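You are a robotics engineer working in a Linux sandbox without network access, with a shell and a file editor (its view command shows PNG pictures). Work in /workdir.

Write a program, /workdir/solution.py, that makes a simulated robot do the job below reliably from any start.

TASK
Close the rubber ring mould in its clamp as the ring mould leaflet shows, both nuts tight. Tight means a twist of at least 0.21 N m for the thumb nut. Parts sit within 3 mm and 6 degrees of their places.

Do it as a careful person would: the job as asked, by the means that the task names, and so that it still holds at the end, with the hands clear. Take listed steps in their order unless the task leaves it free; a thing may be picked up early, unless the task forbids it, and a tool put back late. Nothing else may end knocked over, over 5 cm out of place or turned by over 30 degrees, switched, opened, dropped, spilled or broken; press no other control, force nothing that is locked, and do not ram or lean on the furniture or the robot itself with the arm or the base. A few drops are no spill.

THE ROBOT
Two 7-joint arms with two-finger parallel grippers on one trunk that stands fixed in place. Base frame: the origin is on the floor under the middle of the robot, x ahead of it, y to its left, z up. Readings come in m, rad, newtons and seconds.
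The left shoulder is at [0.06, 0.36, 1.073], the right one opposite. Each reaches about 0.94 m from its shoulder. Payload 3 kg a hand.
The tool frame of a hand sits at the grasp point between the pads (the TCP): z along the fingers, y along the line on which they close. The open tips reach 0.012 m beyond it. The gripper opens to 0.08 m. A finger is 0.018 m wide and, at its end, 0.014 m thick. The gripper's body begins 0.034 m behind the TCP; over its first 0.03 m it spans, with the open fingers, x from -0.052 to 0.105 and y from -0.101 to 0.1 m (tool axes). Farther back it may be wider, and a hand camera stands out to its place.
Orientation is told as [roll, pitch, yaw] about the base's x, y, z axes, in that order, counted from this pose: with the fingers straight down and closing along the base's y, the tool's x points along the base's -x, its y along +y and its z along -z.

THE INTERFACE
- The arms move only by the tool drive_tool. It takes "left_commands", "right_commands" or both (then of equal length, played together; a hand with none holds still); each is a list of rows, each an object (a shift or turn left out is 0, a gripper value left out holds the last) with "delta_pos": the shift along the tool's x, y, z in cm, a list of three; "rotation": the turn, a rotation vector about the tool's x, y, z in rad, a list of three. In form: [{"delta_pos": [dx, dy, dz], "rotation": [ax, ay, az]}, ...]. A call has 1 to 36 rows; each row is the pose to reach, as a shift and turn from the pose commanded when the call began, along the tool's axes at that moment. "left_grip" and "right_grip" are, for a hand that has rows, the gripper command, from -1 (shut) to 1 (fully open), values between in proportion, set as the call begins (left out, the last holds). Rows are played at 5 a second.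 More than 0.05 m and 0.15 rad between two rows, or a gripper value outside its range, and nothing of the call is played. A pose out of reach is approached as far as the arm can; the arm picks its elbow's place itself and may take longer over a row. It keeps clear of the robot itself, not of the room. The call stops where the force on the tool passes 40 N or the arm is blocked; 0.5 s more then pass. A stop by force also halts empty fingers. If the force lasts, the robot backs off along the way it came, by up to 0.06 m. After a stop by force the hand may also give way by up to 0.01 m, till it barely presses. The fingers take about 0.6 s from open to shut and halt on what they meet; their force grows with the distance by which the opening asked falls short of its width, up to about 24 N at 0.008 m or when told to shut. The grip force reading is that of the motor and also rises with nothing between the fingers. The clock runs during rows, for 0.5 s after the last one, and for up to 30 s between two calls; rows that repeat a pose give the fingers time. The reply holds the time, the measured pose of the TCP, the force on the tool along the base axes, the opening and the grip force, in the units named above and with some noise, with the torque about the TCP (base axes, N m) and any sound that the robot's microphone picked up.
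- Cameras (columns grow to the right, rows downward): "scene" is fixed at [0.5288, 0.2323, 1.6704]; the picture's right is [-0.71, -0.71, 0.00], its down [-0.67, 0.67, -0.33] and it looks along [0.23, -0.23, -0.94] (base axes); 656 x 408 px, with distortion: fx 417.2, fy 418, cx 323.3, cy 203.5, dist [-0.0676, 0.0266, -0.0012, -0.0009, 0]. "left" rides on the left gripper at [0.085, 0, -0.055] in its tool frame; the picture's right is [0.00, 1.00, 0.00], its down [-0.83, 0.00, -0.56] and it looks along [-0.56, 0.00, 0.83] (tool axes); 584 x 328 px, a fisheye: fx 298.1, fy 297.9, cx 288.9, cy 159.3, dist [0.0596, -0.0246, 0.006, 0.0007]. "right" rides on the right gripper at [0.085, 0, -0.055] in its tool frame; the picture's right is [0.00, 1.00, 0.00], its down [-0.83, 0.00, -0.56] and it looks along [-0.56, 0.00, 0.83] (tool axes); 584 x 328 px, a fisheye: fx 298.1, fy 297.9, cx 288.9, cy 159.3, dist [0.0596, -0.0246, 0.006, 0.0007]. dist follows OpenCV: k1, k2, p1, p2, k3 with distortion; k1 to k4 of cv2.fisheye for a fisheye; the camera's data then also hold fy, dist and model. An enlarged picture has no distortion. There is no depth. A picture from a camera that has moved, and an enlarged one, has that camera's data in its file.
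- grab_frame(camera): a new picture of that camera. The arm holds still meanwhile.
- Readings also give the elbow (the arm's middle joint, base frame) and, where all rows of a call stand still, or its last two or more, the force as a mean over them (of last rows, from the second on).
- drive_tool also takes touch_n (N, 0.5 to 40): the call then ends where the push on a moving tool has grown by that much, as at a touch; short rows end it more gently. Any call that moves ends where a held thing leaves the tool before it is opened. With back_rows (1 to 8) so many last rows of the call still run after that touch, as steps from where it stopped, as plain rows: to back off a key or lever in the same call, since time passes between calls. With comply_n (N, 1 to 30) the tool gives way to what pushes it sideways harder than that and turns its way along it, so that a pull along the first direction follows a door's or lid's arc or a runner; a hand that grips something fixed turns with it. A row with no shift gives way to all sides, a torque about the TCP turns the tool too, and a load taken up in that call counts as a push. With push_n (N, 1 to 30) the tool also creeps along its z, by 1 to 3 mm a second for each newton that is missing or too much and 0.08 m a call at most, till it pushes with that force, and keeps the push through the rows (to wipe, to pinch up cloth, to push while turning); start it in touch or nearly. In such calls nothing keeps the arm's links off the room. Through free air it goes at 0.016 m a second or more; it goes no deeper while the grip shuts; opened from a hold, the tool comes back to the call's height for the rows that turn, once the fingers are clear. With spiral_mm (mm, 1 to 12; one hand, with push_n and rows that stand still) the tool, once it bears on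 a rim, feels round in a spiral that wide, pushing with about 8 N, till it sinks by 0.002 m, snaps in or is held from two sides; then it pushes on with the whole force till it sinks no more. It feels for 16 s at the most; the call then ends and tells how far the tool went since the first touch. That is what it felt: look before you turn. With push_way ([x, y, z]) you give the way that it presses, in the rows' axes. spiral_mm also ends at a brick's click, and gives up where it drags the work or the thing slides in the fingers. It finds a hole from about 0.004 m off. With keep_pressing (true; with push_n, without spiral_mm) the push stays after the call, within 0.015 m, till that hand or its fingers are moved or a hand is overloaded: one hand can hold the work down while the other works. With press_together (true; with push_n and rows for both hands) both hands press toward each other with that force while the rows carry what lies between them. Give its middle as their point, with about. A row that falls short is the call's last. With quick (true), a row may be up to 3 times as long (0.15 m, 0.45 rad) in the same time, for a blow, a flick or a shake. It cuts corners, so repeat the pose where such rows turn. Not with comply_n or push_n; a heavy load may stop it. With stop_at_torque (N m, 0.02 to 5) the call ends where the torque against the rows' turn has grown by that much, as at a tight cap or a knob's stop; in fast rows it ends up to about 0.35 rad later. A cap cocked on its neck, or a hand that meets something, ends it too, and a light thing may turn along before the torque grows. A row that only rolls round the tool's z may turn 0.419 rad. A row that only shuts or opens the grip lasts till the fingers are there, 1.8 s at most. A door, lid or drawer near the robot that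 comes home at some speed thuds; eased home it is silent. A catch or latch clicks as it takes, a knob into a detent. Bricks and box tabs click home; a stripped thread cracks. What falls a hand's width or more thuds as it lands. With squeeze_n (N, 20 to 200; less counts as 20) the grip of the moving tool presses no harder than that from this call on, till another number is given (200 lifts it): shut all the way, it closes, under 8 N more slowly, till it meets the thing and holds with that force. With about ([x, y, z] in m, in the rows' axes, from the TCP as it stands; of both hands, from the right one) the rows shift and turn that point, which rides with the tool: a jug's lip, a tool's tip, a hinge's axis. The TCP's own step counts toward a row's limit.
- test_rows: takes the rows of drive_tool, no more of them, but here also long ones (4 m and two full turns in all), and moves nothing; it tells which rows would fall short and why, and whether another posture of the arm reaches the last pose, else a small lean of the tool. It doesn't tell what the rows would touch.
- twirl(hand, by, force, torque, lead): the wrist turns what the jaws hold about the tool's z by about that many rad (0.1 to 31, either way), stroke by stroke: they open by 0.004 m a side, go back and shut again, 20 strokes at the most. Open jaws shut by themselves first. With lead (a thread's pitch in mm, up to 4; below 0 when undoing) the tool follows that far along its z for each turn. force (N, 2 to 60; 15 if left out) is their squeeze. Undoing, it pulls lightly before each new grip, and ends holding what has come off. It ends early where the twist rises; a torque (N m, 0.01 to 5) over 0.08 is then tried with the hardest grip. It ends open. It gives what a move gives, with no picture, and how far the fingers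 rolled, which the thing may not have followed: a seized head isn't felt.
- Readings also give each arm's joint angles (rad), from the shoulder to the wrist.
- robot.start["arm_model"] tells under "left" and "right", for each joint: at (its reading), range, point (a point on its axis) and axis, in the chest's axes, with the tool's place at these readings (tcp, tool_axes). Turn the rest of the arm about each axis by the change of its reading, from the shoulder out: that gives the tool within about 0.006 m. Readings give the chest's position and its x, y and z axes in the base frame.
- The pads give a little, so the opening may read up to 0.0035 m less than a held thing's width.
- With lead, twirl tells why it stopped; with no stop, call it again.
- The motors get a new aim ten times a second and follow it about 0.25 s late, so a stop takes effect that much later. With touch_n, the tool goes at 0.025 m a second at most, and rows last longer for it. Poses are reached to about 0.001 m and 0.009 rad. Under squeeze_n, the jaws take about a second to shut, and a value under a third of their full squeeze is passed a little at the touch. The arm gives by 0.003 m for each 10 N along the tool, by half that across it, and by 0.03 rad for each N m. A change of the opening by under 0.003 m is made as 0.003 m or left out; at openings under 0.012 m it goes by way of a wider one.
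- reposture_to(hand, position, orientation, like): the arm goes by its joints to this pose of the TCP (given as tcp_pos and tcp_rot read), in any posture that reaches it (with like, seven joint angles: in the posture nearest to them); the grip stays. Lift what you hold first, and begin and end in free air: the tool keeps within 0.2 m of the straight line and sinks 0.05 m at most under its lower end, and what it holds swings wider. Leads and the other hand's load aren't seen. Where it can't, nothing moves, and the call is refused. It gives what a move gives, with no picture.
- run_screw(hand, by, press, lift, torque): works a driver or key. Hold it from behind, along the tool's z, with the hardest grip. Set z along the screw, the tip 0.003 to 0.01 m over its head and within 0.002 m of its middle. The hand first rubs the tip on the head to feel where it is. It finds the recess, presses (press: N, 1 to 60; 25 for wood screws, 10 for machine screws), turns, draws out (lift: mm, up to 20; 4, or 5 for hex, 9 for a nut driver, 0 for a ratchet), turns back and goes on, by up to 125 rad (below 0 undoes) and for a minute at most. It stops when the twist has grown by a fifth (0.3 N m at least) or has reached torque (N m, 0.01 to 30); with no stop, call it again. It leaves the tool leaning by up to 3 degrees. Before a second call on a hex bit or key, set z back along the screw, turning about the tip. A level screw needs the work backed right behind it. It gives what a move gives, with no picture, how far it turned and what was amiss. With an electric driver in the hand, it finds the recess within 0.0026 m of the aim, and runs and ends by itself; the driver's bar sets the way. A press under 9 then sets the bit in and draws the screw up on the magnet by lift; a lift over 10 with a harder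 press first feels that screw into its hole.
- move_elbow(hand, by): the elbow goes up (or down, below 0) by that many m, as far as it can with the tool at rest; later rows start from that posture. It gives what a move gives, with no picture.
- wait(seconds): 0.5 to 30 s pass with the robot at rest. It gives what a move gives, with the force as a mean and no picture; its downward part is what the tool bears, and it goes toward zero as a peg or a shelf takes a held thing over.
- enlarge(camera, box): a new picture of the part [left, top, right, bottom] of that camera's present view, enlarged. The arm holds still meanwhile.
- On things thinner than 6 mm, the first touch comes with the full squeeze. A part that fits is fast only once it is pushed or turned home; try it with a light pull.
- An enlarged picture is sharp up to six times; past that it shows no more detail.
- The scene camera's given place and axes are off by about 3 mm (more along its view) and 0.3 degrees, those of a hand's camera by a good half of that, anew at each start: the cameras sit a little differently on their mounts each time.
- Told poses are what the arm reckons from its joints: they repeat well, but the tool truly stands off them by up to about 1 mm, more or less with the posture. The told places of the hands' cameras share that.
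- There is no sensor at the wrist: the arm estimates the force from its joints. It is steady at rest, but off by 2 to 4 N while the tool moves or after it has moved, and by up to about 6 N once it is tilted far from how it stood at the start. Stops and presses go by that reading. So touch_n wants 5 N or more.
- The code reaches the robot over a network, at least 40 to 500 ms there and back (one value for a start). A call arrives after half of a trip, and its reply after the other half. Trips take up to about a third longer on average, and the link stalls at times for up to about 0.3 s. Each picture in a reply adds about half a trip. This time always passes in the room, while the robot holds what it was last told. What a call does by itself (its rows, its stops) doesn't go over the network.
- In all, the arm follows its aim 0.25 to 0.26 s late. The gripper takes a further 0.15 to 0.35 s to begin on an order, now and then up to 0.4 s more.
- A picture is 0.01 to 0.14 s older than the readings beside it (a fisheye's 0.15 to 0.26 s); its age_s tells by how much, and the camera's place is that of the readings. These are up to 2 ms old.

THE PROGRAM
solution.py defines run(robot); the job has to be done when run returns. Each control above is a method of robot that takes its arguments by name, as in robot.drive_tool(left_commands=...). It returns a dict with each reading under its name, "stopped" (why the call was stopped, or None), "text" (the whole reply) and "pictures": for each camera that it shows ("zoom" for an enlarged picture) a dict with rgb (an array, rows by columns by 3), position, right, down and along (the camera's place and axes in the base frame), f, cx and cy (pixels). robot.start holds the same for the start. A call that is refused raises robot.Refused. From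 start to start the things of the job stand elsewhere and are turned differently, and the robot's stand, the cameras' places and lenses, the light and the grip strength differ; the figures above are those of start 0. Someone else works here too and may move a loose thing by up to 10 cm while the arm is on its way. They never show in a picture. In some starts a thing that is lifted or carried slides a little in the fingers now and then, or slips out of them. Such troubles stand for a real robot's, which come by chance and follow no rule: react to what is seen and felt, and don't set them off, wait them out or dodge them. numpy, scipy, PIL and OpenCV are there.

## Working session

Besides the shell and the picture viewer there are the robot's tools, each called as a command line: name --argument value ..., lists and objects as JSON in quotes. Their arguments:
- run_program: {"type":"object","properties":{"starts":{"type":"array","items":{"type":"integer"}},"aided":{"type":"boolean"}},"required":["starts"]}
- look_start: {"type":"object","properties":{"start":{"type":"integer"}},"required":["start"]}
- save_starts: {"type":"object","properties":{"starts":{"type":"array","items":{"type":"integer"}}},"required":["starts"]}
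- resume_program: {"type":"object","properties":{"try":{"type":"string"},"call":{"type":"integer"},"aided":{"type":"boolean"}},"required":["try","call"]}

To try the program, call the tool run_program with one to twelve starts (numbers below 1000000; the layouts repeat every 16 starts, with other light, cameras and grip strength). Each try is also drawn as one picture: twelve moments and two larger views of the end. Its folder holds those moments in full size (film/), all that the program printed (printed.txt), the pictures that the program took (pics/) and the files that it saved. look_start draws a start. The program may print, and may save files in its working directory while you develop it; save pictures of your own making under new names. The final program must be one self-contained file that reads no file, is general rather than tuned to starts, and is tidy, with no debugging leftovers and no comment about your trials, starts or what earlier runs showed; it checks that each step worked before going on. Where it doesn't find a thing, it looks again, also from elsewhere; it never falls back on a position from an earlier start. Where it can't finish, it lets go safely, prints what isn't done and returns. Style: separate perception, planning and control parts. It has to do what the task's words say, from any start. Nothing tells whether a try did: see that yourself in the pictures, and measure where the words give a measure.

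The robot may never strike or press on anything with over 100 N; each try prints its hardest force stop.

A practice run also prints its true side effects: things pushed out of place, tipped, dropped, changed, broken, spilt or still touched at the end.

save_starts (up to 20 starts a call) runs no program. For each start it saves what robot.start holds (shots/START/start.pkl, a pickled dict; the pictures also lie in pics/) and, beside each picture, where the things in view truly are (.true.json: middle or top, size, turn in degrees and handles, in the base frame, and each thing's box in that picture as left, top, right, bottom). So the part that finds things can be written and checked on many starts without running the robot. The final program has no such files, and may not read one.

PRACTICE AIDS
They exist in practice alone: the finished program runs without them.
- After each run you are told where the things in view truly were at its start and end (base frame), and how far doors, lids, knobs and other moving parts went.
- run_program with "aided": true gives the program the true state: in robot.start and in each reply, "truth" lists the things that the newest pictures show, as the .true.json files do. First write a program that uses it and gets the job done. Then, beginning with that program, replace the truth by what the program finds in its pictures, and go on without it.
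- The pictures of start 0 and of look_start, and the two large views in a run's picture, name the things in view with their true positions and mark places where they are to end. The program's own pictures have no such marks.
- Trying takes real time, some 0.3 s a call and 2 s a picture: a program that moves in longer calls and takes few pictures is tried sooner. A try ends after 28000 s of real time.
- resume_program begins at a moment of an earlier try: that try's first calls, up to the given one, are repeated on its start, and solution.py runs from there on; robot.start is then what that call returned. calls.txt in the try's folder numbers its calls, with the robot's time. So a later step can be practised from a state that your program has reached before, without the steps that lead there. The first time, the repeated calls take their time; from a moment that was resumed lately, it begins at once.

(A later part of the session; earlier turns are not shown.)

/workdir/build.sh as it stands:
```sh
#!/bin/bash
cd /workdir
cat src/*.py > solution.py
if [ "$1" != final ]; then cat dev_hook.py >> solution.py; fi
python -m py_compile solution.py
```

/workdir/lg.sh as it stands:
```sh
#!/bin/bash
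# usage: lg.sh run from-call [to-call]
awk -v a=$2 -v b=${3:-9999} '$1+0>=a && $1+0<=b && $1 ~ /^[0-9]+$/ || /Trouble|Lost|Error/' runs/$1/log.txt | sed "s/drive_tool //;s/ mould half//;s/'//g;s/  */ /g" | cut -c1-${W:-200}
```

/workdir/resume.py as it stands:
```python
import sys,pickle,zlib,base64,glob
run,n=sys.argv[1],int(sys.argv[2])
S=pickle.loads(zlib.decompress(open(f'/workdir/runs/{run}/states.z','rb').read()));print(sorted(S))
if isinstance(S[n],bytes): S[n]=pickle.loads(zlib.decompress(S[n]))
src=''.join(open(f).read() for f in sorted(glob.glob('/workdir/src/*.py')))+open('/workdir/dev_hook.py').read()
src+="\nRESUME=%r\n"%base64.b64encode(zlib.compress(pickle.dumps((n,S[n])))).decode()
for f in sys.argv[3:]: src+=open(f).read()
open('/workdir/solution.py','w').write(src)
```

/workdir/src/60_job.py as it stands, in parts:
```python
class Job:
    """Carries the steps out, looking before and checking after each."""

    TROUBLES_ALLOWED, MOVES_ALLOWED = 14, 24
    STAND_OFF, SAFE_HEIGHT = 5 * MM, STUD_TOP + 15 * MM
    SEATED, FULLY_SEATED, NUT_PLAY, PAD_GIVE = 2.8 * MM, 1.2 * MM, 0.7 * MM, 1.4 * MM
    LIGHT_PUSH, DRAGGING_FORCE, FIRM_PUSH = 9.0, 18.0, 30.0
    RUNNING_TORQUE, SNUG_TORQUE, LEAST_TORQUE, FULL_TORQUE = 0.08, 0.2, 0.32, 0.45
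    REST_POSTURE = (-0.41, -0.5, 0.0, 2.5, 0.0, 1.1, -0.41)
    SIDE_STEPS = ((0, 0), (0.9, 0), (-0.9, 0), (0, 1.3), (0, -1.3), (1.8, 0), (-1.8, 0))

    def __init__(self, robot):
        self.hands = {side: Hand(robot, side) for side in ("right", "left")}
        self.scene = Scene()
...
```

resume_program --try "045_start109" --call 198

```text
start 109: the program ran to its end; ended at 1178 s after 143 calls; force stops 0; side effects: none; picture: runs/046_start109/film.png
truly, at the start (base frame, m): mould clamp middle [0.695, 0.005, 0.776], turned -99.0 degrees; yellow mould half middle [0.746, 0.225, 0.748], turned -159.0 degrees; pink mould half middle [0.792, -0.131, 0.748], turned -94.0 degrees; pressure plate middle [0.516, 0.187, 0.744], turned 107.0 degrees; slim brass core middle [0.615, 0.149, 0.751], turned -56.0 degrees; stout brass core middle [0.527, -0.107, 0.751], turned -22.0 degrees; brass sprue bush middle [0.711, 0.153, 0.757], turned 134.0 degrees; thumb nut middle [0.817, -0.029, 0.747], turned 23.0 degrees; thumb nut middle [0.573, -0.001, 0.747], turned -131.0 degrees; black case middle [0.63, 0.31, 0.749], turned -94.0 degrees; white card box right front ear middle [0.583, 0.392, 0.741], turned to -0.0 degrees (shut 90.0, open 0.0); orange case middle [0.72, 0.305, 0.749], turned -82.0 degrees; white card box right side middle [0.668, 0.392, 0.741], turned to 0.0 degrees (shut 90.0, open 0.0); white card box inner wall middle [0.536, 0.5, 0.741], turned to 0.0 degrees (shut 90.0, open 0.0); white card box wall top middle [0.56, 0.5, 0.741], turned to -0.0 degrees (shut 90.0, open 0.0); white card box front wall middle [0.585, 0.5, 0.741], turned to -0.0 degrees (shut 90.0, open 0.0)
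truly, at the end (base frame, m): mould clamp middle [0.694, 0.005, 0.776], turned -100.0 degrees; yellow mould half middle [0.695, 0.005, 0.76], turned -100.0 degrees; pink mould half middle [0.695, 0.005, 0.776], turned -100.0 degrees; pressure plate middle [0.695, 0.004, 0.788], turned 80.0 degrees; slim brass core middle [0.698, 0.021, 0.771], turned -46.0 degrees; stout brass core middle [0.693, -0.011, 0.771], turned -19.0 degrees; brass sprue bush middle [0.679, 0.007, 0.789], turned 139.0 degrees; thumb nut middle [0.685, -0.05, 0.799], turned -90.0 degrees; thumb nut middle [0.704, 0.06, 0.799], turned -158.0 degrees; white card box inner wall middle [0.536, 0.5, 0.741], turned to 0.0 degrees (shut 90.0, open 0.0); white card box wall top middle [0.56, 0.5, 0.741], turned to -0.0 degrees (shut 90.0, open 0.0); white card box front wall middle [0.585, 0.5, 0.741], turned to -0.0 degrees (shut 90.0, open 0.0); white card box left front ear middle [0.583, 0.608, 0.741], turned to -0.0 degrees (shut 90.0, open 0.0); white card box right front ear middle [0.583, 0.392, 0.741], turned to -0.0 degrees (shut 90.0, open 0.0); white card box middle [0.668, 0.5, 0.741], turned -90.0 degrees
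truly, parts that move: white card box right front ear turns from 90 (shut) to 0 (open) degrees: -0 at the start, -0 to -0 on the way, -0 at the end; white card box right side turns from 90 (shut) to 0 (open) degrees: 0 at the start, 0 to 0 on the way, 0 at the end; white card box inner wall turns from 90 (shut) to 0 (open) degrees: 0 at the start, 0 to 0 on the way, 0 at the end; white card box wall top turns from 90 (shut) to 0 (open) degrees: -0 at the start, -0 to -0 on the way, -0 at the end; white card box front wall turns from 90 (shut) to 0 (open) degrees: -0 at the start, -0 to -0 on the way, -0 at the end; white card box left front ear turns from 90 (shut) to 0 (open) degrees: -0 at the start, -0 to -0 on the way, -0 at the end; white card box right back ear turns from 90 (shut) to 0 (open) degrees: 0 at the start, 0 to 0 on the way, 0 at the end; white card box right lid wing turns from 90 (shut) to 0 (open) degrees: 0 at the start, 0 to 0 on the way, 0 at the end
200 Set back: the plate has moved on its studs.
341 The mould is closed and both nuts are tight.
```

```bash
cd /workdir && W=170 ./lg.sh 046_start109 208 232 | grep -v "fit " ; W=170 ./lg.sh 046_start109 328 345 | grep -v "fit "; python resume.py 045_start111 299 2>&1 | head -3
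```

```text
209 453 l n=9 {left_grip: 1.0} p=[ 698.1 160.4 1082.4] F=[-0.2 3.3 0.5] Mz=-0.04 w=79.9/0 j3=0.55 j7=0.43 ez=1.27 | 
210 453 survey -> []
211 463 l n=16 {left_grip: 1.0} p=[ 379.9 500.2 1073.4] F=[-0.1 2.9 2. ] Mz=0.02 w=79.9/0 j3=0.15 j7=-0.50 ez=1.38 | 
212 467 r n=17 {right_grip: 1.0} p=[647.1 -70.5 914.7] F=[ 0.2 1.7 -0.6] Mz=-0.02 w=79.9/0 j3=0.17 j7=0.07 ez=1.32 | 
213 467 NUT ok=False play=-0.53 []
213 467 INPLACE thumb nut False mounted=False [(-0.7, 0, 0.17), (-0.7, 0, 0.17)]
214 470 r n=8 {right_grip: -1.0} p=[695.6 5.7 850. ] F=[-0.4 0.2 0.5] Mz=0.16 w=0.0/28 j3=0.07 j7=0.56 ez=1.22 | 
215 473 r n=7 {} p=[696.6 6.8 818.2] F=[0.1 2. 0.1] Mz=0.12 w=0.0/29 j3=0.07 j7=0.56 ez=1.21 | 
216 476 r n=9 {touch_n: 18.0} p=[695.1 6.1 811.9] F=[-3.8 -0.7 9.6] Mz=0.15 w=0.0/28 j3=0.07 j7=0.56 ez=1.20 | 
217 480 r n=17 {push_n: 9.0} p=[694.5 6.9 803.5] F=[-5.7 1.6 9.2] Mz=0.04 w=0.0/28 j3=0.07 j7=0.56 ez=1.20 | 
218 482 r n=8 {} p=[695.1 5.2 843.4] F=[ 1.6 3.1 -1.6] Mz=-0.12 w=0.0/28 j3=0.07 j7=0.56 ez=1.22 | 
219 484 r n=3 {} p=[694.2 6.7 848.1] F=[ 0.6 1.5 -1.1] Mz=0.07 w=0.0/27 j3=0.07 j7=0.56 ez=1.22 | 
220 484 carry_out thumb nut right cost=0.0 host=clamp tilt=[0.0, 0.0]
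221 490 r n=21 {right_grip: -0.07} p=[ 732.6 -115.8 801.7] F=[ 2.1 0.9 -2. ] Mz=-0.09 w=37.0/0 j3=0.37 j7=-1.35 ez=1.21 | 
223 492 r n=4 {} p=[ 732.6 -116.5 773.2] F=[1.7 1.1 0.6] Mz=0.04 w=37.0/0 j3=0.36 j7=-1.39 ez=1.19 | 
224 494 r n=6 {touch_n: 7.0} p=[ 732.9 -116.4 757.7] F=[ 0.1 2.2 -0.8] Mz=0.07 w=37.0/0 j3=0.36 j7=-1.40 ez=1.18 | 
225 495 r n=1 {right_grip: -1.0} p=[ 732.9 -116.5 757.7] F=[ 0.5 2.3 -0.7] Mz=0.02 w=28.0/36 j3=0.36 j7=-1.40 ez=1.18 | 
225 495 line_up 
226 497 r n=4 {} p=[ 732.7 -116.8 772.3] F=[ 0.6 1. -1. ] Mz=-0.03 w=27.7/36 j3=0.36 j7=-1.40 ez=1.19 | 
227 500 r n=11 {} p=[619.3 -44. 866.4] F=[ 0.8 2.2 -0.3] Mz=0.01 w=27.7/35 j3=0.46 j7=-1.20 ez=1.29 | 
229 503 r n=7 {} p=[686.2 -50.5 844.9] F=[ 0.3 1.3 -1.3] Mz=0.03 w=27.7/36 j3=0.41 j7=-1.26 ez=1.24 | 
230 503 MEAS slid=[ 0.2 0.3 -0.1] off=[-0. -0. 28.1] r=[ 0.1 -0.4 -0. ]
230 503 push_home 
231 506 r n=3 {} p=[686.5 -50.5 834.7] F=[-0.3 0.4 -1.2] Mz=0.10 w=27.7/36 j3=0.41 j7=-1.26 ez=1.24 | 
232 508 r n=8 {touch_n: 7.0} p=[686.5 -50.4 817.2] F=[1.2 1.6 1.5] Mz=-0.12 w=27.2/36 j3=0.40 j7=-1.25 ez=1.23 | stopped in row 8 (right hand): TOUCH
328 1139 MEAS slid=[0.3 0.6 0.1] off=[0.6 0.2 7.3] r=[0.4 0.2 0.5]
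328 1139 let_go 
329 1143 l n=12 {left_grip: -0.54} p=[678.2 6.5 814.1] F=[-1.1 3.6 0.1] Mz=0.04 w=17.8/0 j3=0.41 j7=-1.51 ez=1.22 | 
330 1145 l n=1 {left_grip: -0.4} p=[678.3 6.5 814.1] F=[-1.1 3.5 0.2] Mz=0.05 w=23.8/0 j3=0.41 j7=-1.51 ez=1.22 | 
331 1147 l n=8 {} p=[677.8 6.7 853.4] F=[-1.7 1.6 -0.9] Mz=-0.15 w=23.8/0 j3=0.44 j7=-1.52 ez=1.24 | 
332 1149 l n=3 {} p=[677.8 6.5 858.9] F=[-0.6 2.4 -2.1] Mz=-0.14 w=23.8/0 j3=0.44 j7=-1.53 ez=1.24 | 
332 1149 press_from_above 
333 1154 l n=23 {left_grip: -1.0} p=[678.9 6.8 864.2] F=[-1.3 -0.3 -0.2] Mz=-0.02 w=0.0/28 j3=0.04 j7=0.54 ez=1.25 | 
334 1156 l n=7 {} p=[679.1 6.9 831.3] F=[0. 3.2 0.3] Mz=-0.10 w=0.0/28 j3=0.04 j7=0.54 ez=1.23 | 
335 1162 l n=25 {touch_n: 30.0} p=[680.5 6.1 820.5] F=[-9.4 8.2 25.9] Mz=0.02 w=0.0/28 j3=0.03 j7=0.54 ez=1.23 | 
336 1167 l n=17 {push_n: 30.0} p=[679.2 6.5 817. ] F=[-11.8 8.5 28.8] Mz=-0.15 w=0.0/28 j3=0.03 j7=0.53 ez=1.23 | 
337 1169 l n=8 {} p=[678.8 6.7 845.8] F=[ 0.6 3. -0.8] Mz=-0.20 w=0.0/28 j3=0.04 j7=0.53 ez=1.24 | 
338 1171 l n=3 {} p=[679.3 6.3 862.5] F=[-0.8 2.2 -1. ] Mz=-0.03 w=0.0/28 j3=0.04 j7=0.54 ez=1.25 | 
339 1171 INPLACE sprue bush True mounted=True [(-1.1, 0, 0.98), (-1.1, 0, 0.98), (19.9, 0, 0.2)]
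339 1171 withdraw 
340 1176 l n=19 {left_grip: 1.0} p=[ 381.7 502.3 1071.4] F=[0. 1. 0.1] Mz=0.03 w=79.9/0 j3=-0.34 j7=-0.23 ez=1.37 | 
341 1178 reposture_to l n=0 {hand: left, position: [0.3798, 0.5001, 1.073], orientation: [0.0, 0.0, 0.0], like: [-0.41, -0.5, 0.0, 2.5, 0.0, 1.1, -0.41]} p=[ 379.7 500.7 
341 1178 PRINT The mould is closed and both nuts are tight.
[36, 44, 57, 66, 82, 100, 119, 139, 166, 182, 200, 218, 228, 242, 248, 254, 260, 266, 274, 278, 293, 299]
```

resume_program --try "045_start111" --call 299

```text
start 111: the program ran to its end; ended at 1220 s after 44 calls; force stops 0; side effects: none; picture: runs/047_start111/film.png
truly, at the start (base frame, m): mould clamp middle [0.801, -0.061, 0.776], turned 52.0 degrees; yellow mould half middle [0.626, 0.18, 0.748], turned 99.0 degrees; pink mould half middle [0.695, -0.216, 0.748], turned -60.0 degrees; pressure plate middle [0.666, -0.065, 0.744], turned -96.0 degrees; slim brass core middle [0.793, 0.178, 0.751], turned 157.0 degrees; stout brass core middle [0.577, 0.042, 0.751], turned 163.0 degrees; brass sprue bush middle [0.875, 0.102, 0.757], turned 117.0 degrees; thumb nut middle [0.589, -0.033, 0.747], turned 140.0 degrees; thumb nut middle [0.654, 0.086, 0.747], turned 113.0 degrees; white card box right front ear middle [0.633, 0.342, 0.741], turned to -0.0 degrees (shut 90.0, open 0.0); black case middle [0.68, 0.26, 0.749], turned -94.0 degrees; white card box right side middle [0.718, 0.342, 0.741], turned to 0.0 degrees (shut 90.0, open 0.0); white card box wall top middle [0.61, 0.45, 0.741], turned to -0.0 degrees (shut 90.0, open 0.0); white card box front wall middle [0.635, 0.45, 0.741], turned to -0.0 degrees (shut 90.0, open 0.0); white card box inner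 wall middle [0.586, 0.45, 0.741], turned to 0.0 degrees (shut 90.0, open 0.0); orange case middle [0.77, 0.255, 0.749], turned -82.0 degrees
truly, at the end (base frame, m): mould clamp middle [0.763, -0.08, 0.776], turned 88.0 degrees; yellow mould half middle [0.763, -0.08, 0.76], turned 88.0 degrees; pink mould half middle [0.764, -0.079, 0.776], turned 88.0 degrees; pressure plate middle [0.763, -0.081, 0.788], turned -92.0 degrees; slim brass core middle [0.763, -0.096, 0.771], turned 151.0 degrees; stout brass core middle [0.764, -0.064, 0.771], turned 165.0 degrees; brass sprue bush middle [0.781, -0.08, 0.789], turned 131.0 degrees; thumb nut middle [0.76, -0.136, 0.799], turned 85.0 degrees; thumb nut middle [0.765, -0.024, 0.799], turned 45.0 degrees; white card box inner wall middle [0.586, 0.45, 0.741], turned to 0.0 degrees (shut 90.0, open 0.0); white card box wall top middle [0.61, 0.45, 0.741], turned to -0.0 degrees (shut 90.0, open 0.0); white card box left front ear middle [0.633, 0.558, 0.741], turned to -0.0 degrees (shut 90.0, open 0.0); white card box front wall middle [0.635, 0.45, 0.741], turned to -0.0 degrees (shut 90.0, open 0.0); white card box right front ear middle [0.633, 0.342, 0.741], turned to -0.0 degrees (shut 90.0, open 0.0)
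truly, parts that move: white card box right front ear turns from 90 (shut) to 0 (open) degrees: -0 at the start, -0 to -0 on the way, -0 at the end; white card box right side turns from 90 (shut) to 0 (open) degrees: 0 at the start, 0 to 0 on the way, 0 at the end; white card box wall top turns from 90 (shut) to 0 (open) degrees: -0 at the start, -0 to -0 on the way, -0 at the end; white card box front wall turns from 90 (shut) to 0 (open) degrees: -0 at the start, -0 to -0 on the way, -0 at the end; white card box inner wall turns from 90 (shut) to 0 (open) degrees: 0 at the start, 0 to 0 on the way, 0 at the end; white card box left front ear turns from 90 (shut) to 0 (open) degrees: -0 at the start, -0 to -0 on the way, -0 at the end; white card box right back ear turns from 90 (shut) to 0 (open) degrees: 0 at the start, 0 to 0 on the way, 0 at the end; white card box right lid wing turns from 90 (shut) to 0 (open) degrees: 0 at the start, 0 to 0 on the way, 0 at the end
343 The mould is closed and both nuts are tight.
```

```bash
cd /workdir && W=170 ./lg.sh 047_start111 300 360 | grep -v "fit " | tail -22
```

```text
326 1167 l n=8 {} p=[782.1 -80.1 845.6] F=[-0.7 -0.5 0.1] Mz=0.08 w=23.6/0 j3=0.14 j7=-2.20 ez=1.15 | 
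327 1169 l n=3 {} p=[780.5 -80.7 852.2] F=[-0.5 -0.1 1.7] Mz=0.08 w=23.6/0 j3=0.14 j7=-2.20 ez=1.15 | 
327 1169 press_from_above 
328 1176 l n=31 {left_grip: 1.0} p=[ 379.1 500.2 1074.2] F=[-1.6 -1.4 0.4] Mz=-0.05 w=79.7/0 j3=-0.16 j7=-0.32 ez=1.37 | 
329 1180 r n=19 {right_grip: -1.0} p=[779.4 -80.1 863.1] F=[-0.7 -1.2 1.5] Mz=0.05 w=0.0/33 j3=0.37 j7=0.52 ez=1.18 | 
330 1183 r n=7 {} p=[780.8 -80.4 829.9] F=[-0.9 0.8 2.4] Mz=0.15 w=0.0/32 j3=0.35 j7=0.52 ez=1.16 | 
331 1188 r n=25 {touch_n: 30.0} p=[780.9 -80. 817.5] F=[-6.8 -3.6 23.2] Mz=0.22 w=0.0/32 j3=0.35 j7=0.51 ez=1.15 | 
332 1193 r n=17 {push_n: 30.0} p=[781.1 -79.8 817.4] F=[-9.5 -3.9 30.5] Mz=-0.03 w=0.0/32 j3=0.34 j7=0.52 ez=1.15 | 
333 1195 r n=8 {} p=[780.4 -79.9 846.2] F=[ 0.4 -0.4 0.5] Mz=-0.05 w=0.0/32 j3=0.35 j7=0.51 ez=1.17 | 
334 1197 r n=3 {} p=[781.4 -79.7 862. ] F=[-0.1 -0.3 1.9] Mz=0.11 w=0.0/33 j3=0.35 j7=0.51 ez=1.18 | 
335 1197 INPLACE sprue bush True mounted=True [(-0.4, 0, 0.97), (-0.4, 0, 0.97), (16.0, 0, 0.2)]
335 1197 press_from_above 
336 1199 r n=3 {right_grip: -1.0} p=[780.9 -81. 863.5] F=[-1.3 0.8 1.1] Mz=0.16 w=0.0/33 j3=0.35 j7=0.51 ez=1.18 | 
337 1201 r n=7 {} p=[780.2 -80.6 830. ] F=[-0.7 0.9 2.2] Mz=0.18 w=0.0/32 j3=0.34 j7=0.51 ez=1.16 | 
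338 1207 r n=25 {touch_n: 30.0} p=[782.3 -80.5 817.8] F=[-7.4 -1.7 22.5] Mz=0.04 w=0.0/32 j3=0.33 j7=0.50 ez=1.15 | 
339 1211 r n=17 {push_n: 30.0} p=[783.1 -80.4 817.6] F=[-9.3 -1.6 30.8] Mz=0.01 w=0.0/32 j3=0.33 j7=0.50 ez=1.15 | 
340 1213 r n=8 {} p=[781.7 -80.9 845.5] F=[0.5 0.5 0.8] Mz=0.19 w=0.0/33 j3=0.33 j7=0.50 ez=1.17 | 
341 1215 r n=3 {} p=[783.4 -80.1 862.4] F=[-1.1 0. 1.1] Mz=0.10 w=0.0/32 j3=0.33 j7=0.50 ez=1.17 | 
342 1215 INPLACE sprue bush True mounted=True [(-0.3, 0, 0.98), (-0.3, 0, 0.98), (16.7, 0, 0.2)]
342 1215 withdraw 
343 1220 r n=19 {right_grip: 1.0} p=[ 378. -499.3 1072.8] F=[0. 2.1 0.2] Mz=0.06 w=80.0/0 j3=0.06 j7=-0.45 ez=1.38 | 
343 1220 PRINT The mould is closed and both nuts are tight.
```

```bash
cd /workdir && sed -i 's/0.7 \* MM, 1.4 \* MM/0.7 * MM, 1.2 * MM/' src/60_job.py && ./build.sh && rm -rf /tmp/src_048 && cp -r src /tmp/src_048 && df -h /workdir | tail -1
```

```text
/dev/vda        252G  4.7G   77G   6% /
```

run_program --starts '[65,89,116,117,118,119,120,121]'

```text
start 65: the program ran to its end; ended at 1029 s after 288 calls; force stops 0; side effects: none; picture: runs/048_start65/film.png
truly, at the start (base frame, m): mould clamp middle [0.663, 0.028, 0.776], turned 5.0 degrees; yellow mould half middle [0.503, 0.28, 0.748], turned 40.0 degrees; pink mould half middle [0.424, -0.088, 0.748], turned 105.0 degrees; pressure plate middle [0.469, 0.055, 0.744], turned -95.0 degrees; slim brass core middle [0.504, -0.087, 0.751], turned -56.0 degrees; stout brass core middle [0.625, 0.294, 0.751], turned 83.0 degrees; brass sprue bush middle [0.638, -0.107, 0.757], turned 61.0 degrees; thumb nut middle [0.513, 0.183, 0.747], turned -101.0 degrees; thumb nut middle [0.566, -0.069, 0.747], turned -145.0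 degrees; bush block middle [0.67, 0.19, 0.75], turned -90.0 degrees; ring mould leaflet middle [0.906, 0.15, 0.873], turned -97.0 degrees; orange case middle [0.62, 0.355, 0.749], turned -82.0 degrees; black case middle [0.53, 0.36, 0.749], turned -94.0 degrees; white card box right back ear middle [0.651, 0.442, 0.741], turned to 0.0 degrees (shut 90.0, open 0.0); white card box right lid wing middle [0.732, 0.452, 0.741], turned to 0.0 degrees (shut 90.0, open 0.0)
truly, at the end (base frame, m): mould clamp middle [0.647, 0.026, 0.776], turned 5.0 degrees; yellow mould half middle [0.647, 0.026, 0.76], turned 5.0 degrees; pink mould half middle [0.647, 0.026, 0.776], turned 5.0 degrees; pressure plate middle [0.647, 0.026, 0.788], turned -175.0 degrees; slim brass core middle [0.63, 0.025, 0.771], turned -51.0 degrees; stout brass core middle [0.663, 0.028, 0.771], turned 86.0 degrees; brass sprue bush middle [0.648, 0.009, 0.789], turned 64.0 degrees; thumb nut middle [0.703, 0.031, 0.799], turned 175.0 degrees; thumb nut middle [0.591, 0.021, 0.799], turned -140.0 degrees; white card box inner wall middle [0.436, 0.55, 0.741], turned to 0.0 degrees (shut 90.0, open 0.0); white card box wall top middle [0.46, 0.55, 0.741], turned to -0.0 degrees (shut 90.0, open 0.0); white card box front wall middle [0.485, 0.55, 0.741], turned to -0.0 degrees (shut 90.0, open 0.0); white card box right front ear middle [0.483, 0.442, 0.741], turned to -0.0 degrees (shut 90.0, open 0.0); white card box left front ear middle [0.483, 0.658, 0.741], turned to -0.0 degrees (shut 90.0, open 0.0); black case middle [0.53, 0.36, 0.749], turned -94.0 degrees; white card box middle [0.568, 0.55, 0.741], turned -90.0 degrees
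truly, parts that move: white card box right back ear turns from 90 (shut) to 0 (open) degrees: 0 at the start, 0 to 0 on the way, 0 at the end; white card box right lid wing turns from 90 (shut) to 0 (open) degrees: 0 at the start, 0 to 0 on the way, 0 at the end; white card box inner wall turns from 90 (shut) to 0 (open) degrees: 0 at the start, 0 to 0 on the way, 0 at the end; white card box wall top turns from 90 (shut) to 0 (open) degrees: -0 at the start, -0 to -0 on the way, -0 at the end; white card box front wall turns from 90 (shut) to 0 (open) degrees: -0 at the start, -0 to -0 on the way, -0 at the end; white card box right front ear turns from 90 (shut) to 0 (open) degrees: -0 at the start, -0 to -0 on the way, -0 at the end; white card box left front ear turns from 90 (shut) to 0 (open) degrees: -0 at the start, -0 to -0 on the way, -0 at the end; white card box right side turns from 90 (shut) to 0 (open) degrees: 0 at the start, 0 to 0 on the way, 0 at the end
288 The mould is closed and both nuts are tight.

start 89: the program ran to its end; ended at 1030 s after 285 calls; force stops 0; side effects: none; picture: runs/048_start89/film.png
truly, at the start (base frame, m): mould clamp middle [0.725, 0.063, 0.776], turned -87.0 degrees; yellow mould half middle [0.534, 0.032, 0.748], turned -69.0 degrees; pink mould half middle [0.728, -0.109, 0.748], turned 93.0 degrees; pressure plate middle [0.625, 0.238, 0.744], turned -118.0 degrees; slim brass core middle [0.809, 0.039, 0.751], turned -24.0 degrees; stout brass core middle [0.506, 0.238, 0.751], turned -26.0 degrees; brass sprue bush middle [0.588, 0.124, 0.757], turned -15.0 degrees; thumb nut middle [0.547, -0.118, 0.747], turned 142.0 degrees; thumb nut middle [0.811, 0.121, 0.747], turned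 45.0 degrees; black case middle [0.63, 0.36, 0.749], turned -94.0 degrees; white card box right front ear middle [0.583, 0.442, 0.741], turned to -0.0 degrees (shut 90.0, open 0.0); orange case middle [0.72, 0.355, 0.749], turned -82.0 degrees; white card box right side middle [0.668, 0.442, 0.741], turned to 0.0 degrees (shut 90.0, open 0.0); bush block middle [0.77, 0.19, 0.75], turned -90.0 degrees; white card box inner wall middle [0.536, 0.55, 0.741], turned to 0.0 degrees (shut 90.0, open 0.0); white card box wall top middle [0.56, 0.55, 0.741], turned to -0.0 degrees (shut 90.0, open 0.0)
truly, at the end (base frame, m): mould clamp middle [0.723, 0.063, 0.776], turned -87.0 degrees; yellow mould half middle [0.724, 0.062, 0.76], turned -87.0 degrees; pink mould half middle [0.724, 0.063, 0.776], turned -87.0 degrees; pressure plate middle [0.724, 0.063, 0.788], turned -87.0 degrees; slim brass core middle [0.723, 0.08, 0.771], turned 64.0 degrees; stout brass core middle [0.725, 0.047, 0.771], turned -27.0 degrees; brass sprue bush middle [0.708, 0.062, 0.789], turned -13.0 degrees; thumb nut middle [0.72, 0.119, 0.799], turned 113.0 degrees; thumb nut middle [0.726, 0.007, 0.799], turned -12.0 degrees; white card box inner wall middle [0.536, 0.55, 0.741], turned to 0.0 degrees (shut 90.0, open 0.0); white card box wall top middle [0.56, 0.55, 0.741], turned to -0.0 degrees (shut 90.0, open 0.0); white card box front wall middle [0.585, 0.55, 0.741], turned to -0.0 degrees (shut 90.0, open 0.0); white card box right front ear middle [0.583, 0.442, 0.741], turned to -0.0 degrees (shut 90.0, open 0.0); white card box left front ear middle [0.583, 0.658, 0.741], turned to -0.0 degrees (shut 90.0, open 0.0); black case middle [0.63, 0.36, 0.749], turned -94.0 degrees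; white card box middle [0.668, 0.55, 0.741], turned -90.0 degrees
truly, parts that move: white card box right front ear turns from 90 (shut) to 0 (open) degrees: -0 at the start, -0 to -0 on the way, -0 at the end; white card box right side turns from 90 (shut) to 0 (open) degrees: 0 at the start, 0 to 0 on the way, 0 at the end; white card box inner wall turns from 90 (shut) to 0 (open) degrees: 0 at the start, 0 to 0 on the way, 0 at the end; white card box wall top turns from 90 (shut) to 0 (open) degrees: -0 at the start, -0 to -0 on the way, -0 at the end; white card box front wall turns from 90 (shut) to 0 (open) degrees: -0 at the start, -0 to -0 on the way, -0 at the end; white card box left front ear turns from 90 (shut) to 0 (open) degrees: -0 at the start, -0 to -0 on the way, -0 at the end; white card box right back ear turns from 90 (shut) to 0 (open) degrees: 0 at the start, 0 to 0 on the way, 0 at the end; white card box right lid wing turns from 90 (shut) to 0 (open) degrees: 0 at the start, 0 to 0 on the way, 0 at the end
285 The mould is closed and both nuts are tight.

start 116: the program ran to its end; ended at 882 s after 250 calls; force stops 0; side effects: none; picture: runs/048_start116/film.png
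truly, at the start (base frame, m): mould clamp middle [0.729, 0.117, 0.776], turned 162.0 degrees; yellow mould half middle [0.507, 0.245, 0.748], turned -46.0 degrees; pink mould half middle [0.7, -0.009, 0.748], turned 68.0 degrees; pressure plate middle [0.554, 0.004, 0.744], turned -71.0 degrees; slim brass core middle [0.779, 0.254, 0.751], turned -33.0 degrees; stout brass core middle [0.817, 0.241, 0.751], turned 173.0 degrees; brass sprue bush middle [0.527, 0.129, 0.757], turned -31.0 degrees; thumb nut middle [0.469, -0.045, 0.747], turned -11.0 degrees; thumb nut middle [0.508, -0.106, 0.747], turned 20.0 degrees; black case middle [0.58, 0.41, 0.749], turned -94.0 degrees; white card box right front ear middle [0.533, 0.492, 0.741], turned to -0.0 degrees (shut 90.0, open 0.0); orange case middle [0.67, 0.405, 0.749], turned -82.0 degrees; white card box right side middle [0.618, 0.492, 0.741], turned to 0.0 degrees (shut 90.0, open 0.0); bush block middle [0.72, 0.24, 0.75], turned -90.0 degrees; white card box inner wall middle [0.486, 0.6, 0.741], turned to 0.0 degrees (shut 90.0, open 0.0); white card box wall top middle [0.51, 0.6, 0.741], turned to -0.0 degrees (shut 90.0, open 0.0)
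truly, at the end (base frame, m): mould clamp middle [0.728, 0.117, 0.776], turned 162.0 degrees; yellow mould half middle [0.728, 0.116, 0.76], turned 162.0 degrees; pink mould half middle [0.729, 0.116, 0.776], turned 162.0 degrees; pressure plate middle [0.728, 0.116, 0.788], turned -18.0 degrees; slim brass core middle [0.745, 0.111, 0.771], turned -32.0 degrees; stout brass core middle [0.714, 0.121, 0.771], turned 171.0 degrees; brass sprue bush middle [0.735, 0.132, 0.789], turned -33.0 degrees; thumb nut middle [0.781, 0.1, 0.799], turned -59.0 degrees; thumb nut middle [0.675, 0.134, 0.799], turned -20.0 degrees; white card box inner wall middle [0.486, 0.6, 0.741], turned to 0.0 degrees (shut 90.0, open 0.0); white card box right front ear middle [0.533, 0.492, 0.741], turned to -0.0 degrees (shut 90.0, open 0.0); white card box wall top middle [0.51, 0.6, 0.741], turned to -0.0 degrees (shut 90.0, open 0.0); white card box front wall middle [0.535, 0.6, 0.741], turned to -0.0 degrees (shut 90.0, open 0.0); black case middle [0.58, 0.41, 0.749], turned -94.0 degrees; white card box right side middle [0.618, 0.492, 0.741], turned to 0.0 degrees (shut 90.0, open 0.0); white card box left front ear middle [0.533, 0.708, 0.741], turned to -0.0 degrees (shut 90.0, open 0.0)
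truly, parts that move: white card box right front ear turns from 90 (shut) to 0 (open) degrees: -0 at the start, -0 to -0 on the way, -0 at the end; white card box right side turns from 90 (shut) to 0 (open) degrees: 0 at the start, 0 to 0 on the way, 0 at the end; white card box inner wall turns from 90 (shut) to 0 (open) degrees: 0 at the start, 0 to 0 on the way, 0 at the end; white card box wall top turns from 90 (shut) to 0 (open) degrees: -0 at the start, -0 to -0 on the way, -0 at the end; white card box front wall turns from 90 (shut) to 0 (open) degrees: -0 at the start, -0 to -0 on the way, -0 at the end; white card box left front ear turns from 90 (shut) to 0 (open) degrees: -0 at the start, -0 to -0 on the way, -0 at the end; white card box right back ear turns from 90 (shut) to 0 (open) degrees: 0 at the start, 0 to 0 on the way, 0 at the end; white card box right lid wing turns from 90 (shut) to 0 (open) degrees: 0 at the start, 0 to 0 on the way, 0 at the end
250 The mould is closed and both nuts are tight.

start 117: the program ran to its end; ended at 1028 s after 285 calls; force stops 1, the hardest at 40 N; side effects: none; picture: runs/048_start117/film.png
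truly, at the start (base frame, m): mould clamp middle [0.743, -0.032, 0.776], turned 165.0 degrees; yellow mould half middle [0.675, 0.309, 0.748], turned -71.0 degrees; pink mould half middle [0.706, 0.101, 0.748], turned 86.0 degrees; pressure plate middle [0.568, 0.151, 0.744], turned -78.0 degrees; slim brass core middle [0.747, 0.318, 0.751], turned -178.0 degrees; stout brass core middle [0.902, 0.154, 0.751], turned 166.0 degrees; brass sprue bush middle [0.642, 0.185, 0.757], turned -60.0 degrees; thumb nut middle [0.75, 0.214, 0.747], turned 41.0 degrees; thumb nut middle [0.6, -0.105, 0.747], turned 52.0 degrees; black case middle [0.68, 0.41, 0.749], turned -94.0 degrees; white card box right front ear middle [0.633, 0.492, 0.741], turned to -0.0 degrees (shut 90.0, open 0.0); bush block middle [0.82, 0.24, 0.75], turned -90.0 degrees; orange case middle [0.77, 0.405, 0.749], turned -82.0 degrees
truly, at the end (base frame, m): mould clamp middle [0.693, -0.034, 0.776], turned 165.0 degrees; yellow mould half middle [0.693, -0.034, 0.76], turned 165.0 degrees; pink mould half middle [0.693, -0.035, 0.776], turned 165.0 degrees; pressure plate middle [0.694, -0.034, 0.788], turned -15.0 degrees; slim brass core middle [0.709, -0.039, 0.771], turned -180.0 degrees; stout brass core middle [0.678, -0.03, 0.771], turned 32.0 degrees; brass sprue bush middle [0.698, -0.018, 0.789], turned -59.0 degrees; thumb nut middle [0.639, -0.02, 0.799], turned -14.0 degrees; thumb nut middle [0.747, -0.049, 0.799], turned -6.0 degrees; white card box inner wall middle [0.586, 0.6, 0.741], turned to 0.0 degrees (shut 90.0, open 0.0); white card box wall top middle [0.61, 0.6, 0.741], turned to -0.0 degrees (shut 90.0, open 0.0); white card box right front ear middle [0.633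, 0.492, 0.741], turned to -0.0 degrees (shut 90.0, open 0.0); white card box front wall middle [0.635, 0.6, 0.741], turned to -0.0 degrees (shut 90.0, open 0.0)
truly, parts that move: white card box right front ear turns from 90 (shut) to 0 (open) degrees: -0 at the start, -0 to -0 on the way, -0 at the end; white card box inner wall turns from 90 (shut) to 0 (open) degrees: 0 at the start, 0 to 0 on the way, 0 at the end; white card box wall top turns from 90 (shut) to 0 (open) degrees: -0 at the start, -0 to -0 on the way, -0 at the end; white card box front wall turns from 90 (shut) to 0 (open) degrees: -0 at the start, -0 to -0 on the way, -0 at the end; white card box right side turns from 90 (shut) to 0 (open) degrees: 0 at the start, 0 to 0 on the way, 0 at the end; white card box right back ear turns from 90 (shut) to 0 (open) degrees: 0 at the start, 0 to 0 on the way, 0 at the end; white card box right lid wing turns from 90 (shut) to 0 (open) degrees: 0 at the start, 0 to 0 on the way, 0 at the end
285 The mould is closed and both nuts are tight.

start 118: the program ran to its end; ended at 1086 s after 310 calls; force stops 0; side effects: none; picture: runs/048_start118/film.png
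truly, at the start (base frame, m): mould clamp middle [0.759, -0.02, 0.776], turned -164.0 degrees; yellow mould half middle [0.795, -0.171, 0.748], turned -78.0 degrees; pink mould half middle [0.602, -0.073, 0.748], turned 81.0 degrees; pressure plate middle [0.513, -0.064, 0.744], turned 102.0 degrees; slim brass core middle [0.578, 0.089, 0.751], turned 97.0 degrees; stout brass core middle [0.642, 0.057, 0.751], turned 145.0 degrees; brass sprue bush middle [0.87, 0.13, 0.757], turned -90.0 degrees; thumb nut middle [0.711, -0.238, 0.747], turned -47.0 degrees; thumb nut middle [0.545, -0.212, 0.747], turned -30.0 degrees; black case middle [0.63, 0.26, 0.749], turned -94.0 degrees; white card box right front ear middle [0.583, 0.342, 0.741], turned to -0.0 degrees (shut 90.0, open 0.0); orange case middle [0.72, 0.255, 0.749], turned -82.0 degrees; white card box right side middle [0.668, 0.342, 0.741], turned to 0.0 degrees (shut 90.0, open 0.0); white card box inner wall middle [0.536, 0.45, 0.741], turned to 0.0 degrees (shut 90.0, open 0.0); white card box wall top middle [0.56, 0.45, 0.741], turned to -0.0 degrees (shut 90.0, open 0.0); bush block middle [0.77, 0.09, 0.75], turned -90.0 degrees
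truly, at the end (base frame, m): mould clamp middle [0.729, -0.075, 0.776], turned -139.0 degrees; yellow mould half middle [0.73, -0.075, 0.76], turned -139.0 degrees; pink mould half middle [0.729, -0.075, 0.776], turned -139.0 degrees; pressure plate middle [0.73, -0.075, 0.788], turned 41.0 degrees; slim brass core middle [0.742, -0.063, 0.771], turned 95.0 degrees; stout brass core middle [0.717, -0.085, 0.771], turned 145.0 degrees; brass sprue bush middle [0.718, -0.062, 0.789], turned -94.0 degrees; thumb nut middle [0.687, -0.111, 0.799], turned -98.0 degrees; thumb nut middle [0.771, -0.038, 0.799], turned -100.0 degrees; white card box inner wall middle [0.536, 0.45, 0.741], turned to 0.0 degrees (shut 90.0, open 0.0); white card box wall top middle [0.56, 0.45, 0.741], turned to -0.0 degrees (shut 90.0, open 0.0); white card box left front ear middle [0.583, 0.558, 0.741], turned to -0.0 degrees (shut 90.0, open 0.0); white card box front wall middle [0.585, 0.45, 0.741], turned to -0.0 degrees (shut 90.0, open 0.0); white card box right front ear middle [0.583, 0.342, 0.741], turned to -0.0 degrees (shut 90.0, open 0.0); red case middle [0.63, 0.64, 0.749], turned -85.0 degrees; white card box middle [0.668, 0.45, 0.741], turned -90.0 degrees
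truly, parts that move: white card box right front ear turns from 90 (shut) to 0 (open) degrees: -0 at the start, -0 to -0 on the way, -0 at the end; white card box right side turns from 90 (shut) to 0 (open) degrees: 0 at the start, 0 to 0 on the way, 0 at the end; white card box inner wall turns from 90 (shut) to 0 (open) degrees: 0 at the start, 0 to 0 on the way, 0 at the end; white card box wall top turns from 90 (shut) to 0 (open) degrees: -0 at the start, -0 to -0 on the way, -0 at the end; white card box left front ear turns from 90 (shut) to 0 (open) degrees: -0 at the start, -0 to -0 on the way, -0 at the end; white card box front wall turns from 90 (shut) to 0 (open) degrees: -0 at the start, -0 to -0 on the way, -0 at the end; white card box right back ear turns from 90 (shut) to 0 (open) degrees: 0 at the start, 0 to 0 on the way, 0 at the end; white card box right lid wing turns from 90 (shut) to 0 (open) degrees: 0 at the start, 0 to 0 on the way, 0 at the end
150 Set back: the part slipped out of the fingers.
310 The mould is closed and both nuts are tight.

start 119: the program ran to its end; ended at 1432 s after 442 calls; force stops 0; side effects: none; picture: runs/048_start119/film.png
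truly, at the start (base frame, m): mould clamp middle [0.688, 0.02, 0.776], turned -165.0 degrees; yellow mould half middle [0.543, -0.004, 0.748], turned 15.0 degrees; pink mould half middle [0.62, -0.116, 0.748], turned -41.0 degrees; pressure plate middle [0.475, 0.147, 0.744], turned -81.0 degrees; slim brass core middle [0.458, 0.262, 0.751], turned -91.0 degrees; stout brass core middle [0.543, -0.119, 0.751], turned 146.0 degrees; brass sprue bush middle [0.71, 0.204, 0.757], turned 140.0 degrees; thumb nut middle [0.471, -0.136, 0.747], turned -5.0 degrees; thumb nut middle [0.745, -0.182, 0.747], turned 157.0 degrees; orange case middle [0.62, 0.305, 0.749], turned -82.0 degrees; bush block middle [0.67, 0.14, 0.75], turned -90.0 degrees; black case middle [0.53, 0.31, 0.749], turned -94.0 degrees; white card box right side middle [0.568, 0.392, 0.741], turned to 0.0 degrees (shut 90.0, open 0.0); white card box right back ear middle [0.651, 0.392, 0.741], turned to 0.0 degrees (shut 90.0, open 0.0); white card box right front ear middle [0.483, 0.392, 0.741], turned to -0.0 degrees (shut 90.0, open 0.0); white card box right lid wing middle [0.732, 0.402, 0.741], turned to 0.0 degrees (shut 90.0, open 0.0)
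truly, at the end (base frame, m): mould clamp middle [0.674, 0.037, 0.776], turned -165.0 degrees; yellow mould half middle [0.675, 0.037, 0.76], turned -165.0 degrees; pink mould half middle [0.674, 0.037, 0.776], turned -166.0 degrees; pressure plate middle [0.674, 0.037, 0.788], turned -165.0 degrees; slim brass core middle [0.691, 0.041, 0.771], turned 119.0 degrees; stout brass core middle [0.659, 0.033, 0.771], turned 145.0 degrees; brass sprue bush middle [0.669, 0.053, 0.789], turned 144.0 degrees; thumb nut middle [0.62, 0.023, 0.799], turned -33.0 degrees; thumb nut middle [0.728, 0.052, 0.799], turned 135.0 degrees; white card box inner wall middle [0.436, 0.5, 0.741], turned to 0.0 degrees (shut 90.0, open 0.0); white card box wall top middle [0.46, 0.5, 0.741], turned to -0.0 degrees (shut 90.0, open 0.0); white card box front wall middle [0.485, 0.5, 0.741], turned to -0.0 degrees (shut 90.0, open 0.0); white card box left front ear middle [0.483, 0.608, 0.741], turned to -0.0 degrees (shut 90.0, open 0.0); white card box right front ear middle [0.483, 0.392, 0.741], turned to -0.0 degrees (shut 90.0, open 0.0); white card box middle [0.568, 0.5, 0.741], turned -90.0 degrees; white card box left side middle [0.568, 0.608, 0.741], turned to 0.0 degrees (shut 90.0, open 0.0)
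truly, parts that move: white card box right side turns from 90 (shut) to 0 (open) degrees: 0 at the start, 0 to 0 on the way, 0 at the end; white card box right back ear turns from 90 (shut) to 0 (open) degrees: 0 at the start, 0 to 0 on the way, 0 at the end; white card box right front ear turns from 90 (shut) to 0 (open) degrees: -0 at the start, -0 to -0 on the way, -0 at the end; white card box right lid wing turns from 90 (shut) to 0 (open) degrees: 0 at the start, 0 to 0 on the way, 0 at the end; white card box inner wall turns from 90 (shut) to 0 (open) degrees: 0 at the start, 0 to 0 on the way, 0 at the end; white card box wall top turns from 90 (shut) to 0 (open) degrees: -0 at the start, -0 to -0 on the way, -0 at the end; white card box front wall turns from 90 (shut) to 0 (open) degrees: -0 at the start, -0 to -0 on the way, -0 at the end; white card box left front ear turns from 90 (shut) to 0 (open) degrees: -0 at the start, -0 to -0 on the way, -0 at the end
109 Set back: the part slipped out of the fingers.
138 Set back: the fingers came down on something at the slim core.
229 Set back: the part slipped out of the fingers.
278 Set back: the part slipped out of the fingers.
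442 The mould is closed and both nuts are tight.

start 120: the program ran to its end; ended at 1064 s after 285 calls; force stops 0; side effects: none; picture: runs/048_start120/film.png
truly, at the start (base frame, m): mould clamp middle [0.567, 0.009, 0.776], turned -114.0 degrees; yellow mould half middle [0.711, 0.236, 0.748], turned -19.0 degrees; pink mould half middle [0.714, -0.097, 0.748], turned -52.0 degrees; pressure plate middle [0.414, 0.083, 0.744], turned 80.0 degrees; slim brass core middle [0.707, 0.05, 0.751], turned -46.0 degrees; stout brass core middle [0.462, -0.139, 0.751], turned 25.0 degrees; brass sprue bush middle [0.637, -0.117, 0.757], turned -92.0 degrees; thumb nut middle [0.417, -0.087, 0.747], turned 27.0 degrees; thumb nut middle [0.575, -0.171, 0.747], turned -150.0 degrees; bush block middle [0.67, 0.14, 0.75], turned -90.0 degrees; orange case middle [0.62, 0.305, 0.749], turned -82.0 degrees; black case middle [0.53, 0.31, 0.749], turned -94.0 degrees; white card box right side middle [0.568, 0.392, 0.741], turned to 0.0 degrees (shut 90.0, open 0.0); white card box right back ear middle [0.651, 0.392, 0.741], turned to 0.0 degrees (shut 90.0, open 0.0); white card box right front ear middle [0.483, 0.392, 0.741], turned to -0.0 degrees (shut 90.0, open 0.0); ring mould leaflet middle [0.887, 0.107, 0.873], turned -92.0 degrees
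truly, at the end (base frame, m): mould clamp middle [0.567, 0.009, 0.776], turned -114.0 degrees; yellow mould half middle [0.567, 0.009, 0.76], turned -114.0 degrees; pink mould half middle [0.567, 0.008, 0.776], turned -114.0 degrees; pressure plate middle [0.567, 0.009, 0.788], turned 66.0 degrees; slim brass core middle [0.574, 0.024, 0.771], turned -115.0 degrees; stout brass core middle [0.56, -0.006, 0.771], turned 32.0 degrees; brass sprue bush middle [0.552, 0.015, 0.789], turned -86.0 degrees; thumb nut middle [0.544, -0.042, 0.799], turned -25.0 degrees; thumb nut middle [0.589, 0.06, 0.799], turned 165.0 degrees; white card box inner wall middle [0.436, 0.5, 0.741], turned to 0.0 degrees (shut 90.0, open 0.0); white card box wall top middle [0.46, 0.5, 0.741], turned to -0.0 degrees (shut 90.0, open 0.0); white card box front wall middle [0.485, 0.5, 0.741], turned to -0.0 degrees (shut 90.0, open 0.0); white card box left front ear middle [0.483, 0.608, 0.741], turned to -0.0 degrees (shut 90.0, open 0.0); white card box right front ear middle [0.483, 0.392, 0.741], turned to -0.0 degrees (shut 90.0, open 0.0); white card box middle [0.568, 0.5, 0.741], turned -90.0 degrees; white card box left side middle [0.568, 0.608, 0.741], turned to 0.0 degrees (shut 90.0, open 0.0)
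truly, parts that move: white card box right side turns from 90 (shut) to 0 (open) degrees: 0 at the start, 0 to 0 on the way, 0 at the end; white card box right back ear turns from 90 (shut) to 0 (open) degrees: 0 at the start, 0 to 0 on the way, 0 at the end; white card box right front ear turns from 90 (shut) to 0 (open) degrees: -0 at the start, -0 to -0 on the way, -0 at the end; white card box inner wall turns from 90 (shut) to 0 (open) degrees: 0 at the start, 0 to 0 on the way, 0 at the end; white card box wall top turns from 90 (shut) to 0 (open) degrees: -0 at the start, -0 to -0 on the way, -0 at the end; white card box front wall turns from 90 (shut) to 0 (open) degrees: -0 at the start, -0 to -0 on the way, -0 at the end; white card box left front ear turns from 90 (shut) to 0 (open) degrees: -0 at the start, -0 to -0 on the way, -0 at the end; white card box left side turns from 90 (shut) to 0 (open) degrees: 0 at the start, 0 to 0 on the way, 0 at the end
24 Set back: the views of the pressure plate do not agree.
285 The mould is closed and both nuts are tight.

start 121: the program ran to its end; ended at 1125 s after 309 calls; force stops 0; side effects: none; picture: runs/048_start121/film.png
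truly, at the start (base frame, m): mould clamp middle [0.725, 0.063, 0.776], turned -87.0 degrees; yellow mould half middle [0.534, 0.032, 0.748], turned -69.0 degrees; pink mould half middle [0.728, -0.109, 0.748], turned 93.0 degrees; pressure plate middle [0.625, 0.238, 0.744], turned -118.0 degrees; slim brass core middle [0.809, 0.039, 0.751], turned -24.0 degrees; stout brass core middle [0.506, 0.238, 0.751], turned -26.0 degrees; brass sprue bush middle [0.588, 0.124, 0.757], turned -15.0 degrees; thumb nut middle [0.547, -0.118, 0.747], turned 142.0 degrees; thumb nut middle [0.811, 0.121, 0.747], turned 45.0 degrees; black case middle [0.63, 0.36, 0.749], turned -94.0 degrees; orange case middle [0.72, 0.355, 0.749], turned -82.0 degrees; white card box right front ear middle [0.583, 0.442, 0.741], turned to -0.0 degrees (shut 90.0, open 0.0); bush block middle [0.77, 0.19, 0.75], turned -90.0 degrees; white card box right side middle [0.668, 0.442, 0.741], turned to 0.0 degrees (shut 90.0, open 0.0); white card box right back ear middle [0.751, 0.442, 0.741], turned to 0.0 degrees (shut 90.0, open 0.0); white card box wall top middle [0.56, 0.55, 0.741], turned to -0.0 degrees (shut 90.0, open 0.0)
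truly, at the end (base frame, m): mould clamp middle [0.724, 0.063, 0.776], turned -88.0 degrees; yellow mould half middle [0.724, 0.063, 0.76], turned -88.0 degrees; pink mould half middle [0.725, 0.063, 0.776], turned -88.0 degrees; pressure plate middle [0.725, 0.063, 0.788], turned -88.0 degrees; slim brass core middle [0.724, 0.08, 0.771], turned 81.0 degrees; stout brass core middle [0.725, 0.047, 0.771], turned -22.0 degrees; brass sprue bush middle [0.709, 0.062, 0.789], turned -13.0 degrees; thumb nut middle [0.721, 0.118, 0.799], turned 85.0 degrees; thumb nut middle [0.726, 0.007, 0.799], turned 6.0 degrees; white card box inner wall middle [0.536, 0.55, 0.741], turned to 0.0 degrees (shut 90.0, open 0.0); white card box wall top middle [0.56, 0.55, 0.741], turned to -0.0 degrees (shut 90.0, open 0.0); white card box front wall middle [0.585, 0.55, 0.741], turned to -0.0 degrees (shut 90.0, open 0.0); white card box right front ear middle [0.583, 0.442, 0.741], turned to -0.0 degrees (shut 90.0, open 0.0); white card box left front ear middle [0.583, 0.658, 0.741], turned to -0.0 degrees (shut 90.0, open 0.0); black case middle [0.63, 0.36, 0.749], turned -94.0 degrees; white card box middle [0.668, 0.55, 0.741], turned -90.0 degrees
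truly, parts that move: white card box right front ear turns from 90 (shut) to 0 (open) degrees: -0 at the start, -0 to -0 on the way, -0 at the end; white card box right side turns from 90 (shut) to 0 (open) degrees: 0 at the start, 0 to 0 on the way, 0 at the end; white card box right back ear turns from 90 (shut) to 0 (open) degrees: 0 at the start, 0 to 0 on the way, 0 at the end; white card box wall top turns from 90 (shut) to 0 (open) degrees: -0 at the start, -0 to -0 on the way, -0 at the end; white card box inner wall turns from 90 (shut) to 0 (open) degrees: 0 at the start, 0 to 0 on the way, 0 at the end; white card box front wall turns from 90 (shut) to 0 (open) degrees: -0 at the start, -0 to -0 on the way, -0 at the end; white card box left front ear turns from 90 (shut) to 0 (open) degrees: -0 at the start, -0 to -0 on the way, -0 at the end; white card box right lid wing turns from 90 (shut) to 0 (open) degrees: 0 at the start, 0 to 0 on the way, 0 at the end
43 Set back: the pink mould half is not where it was.
309 The mould is closed and both nuts are tight.
```

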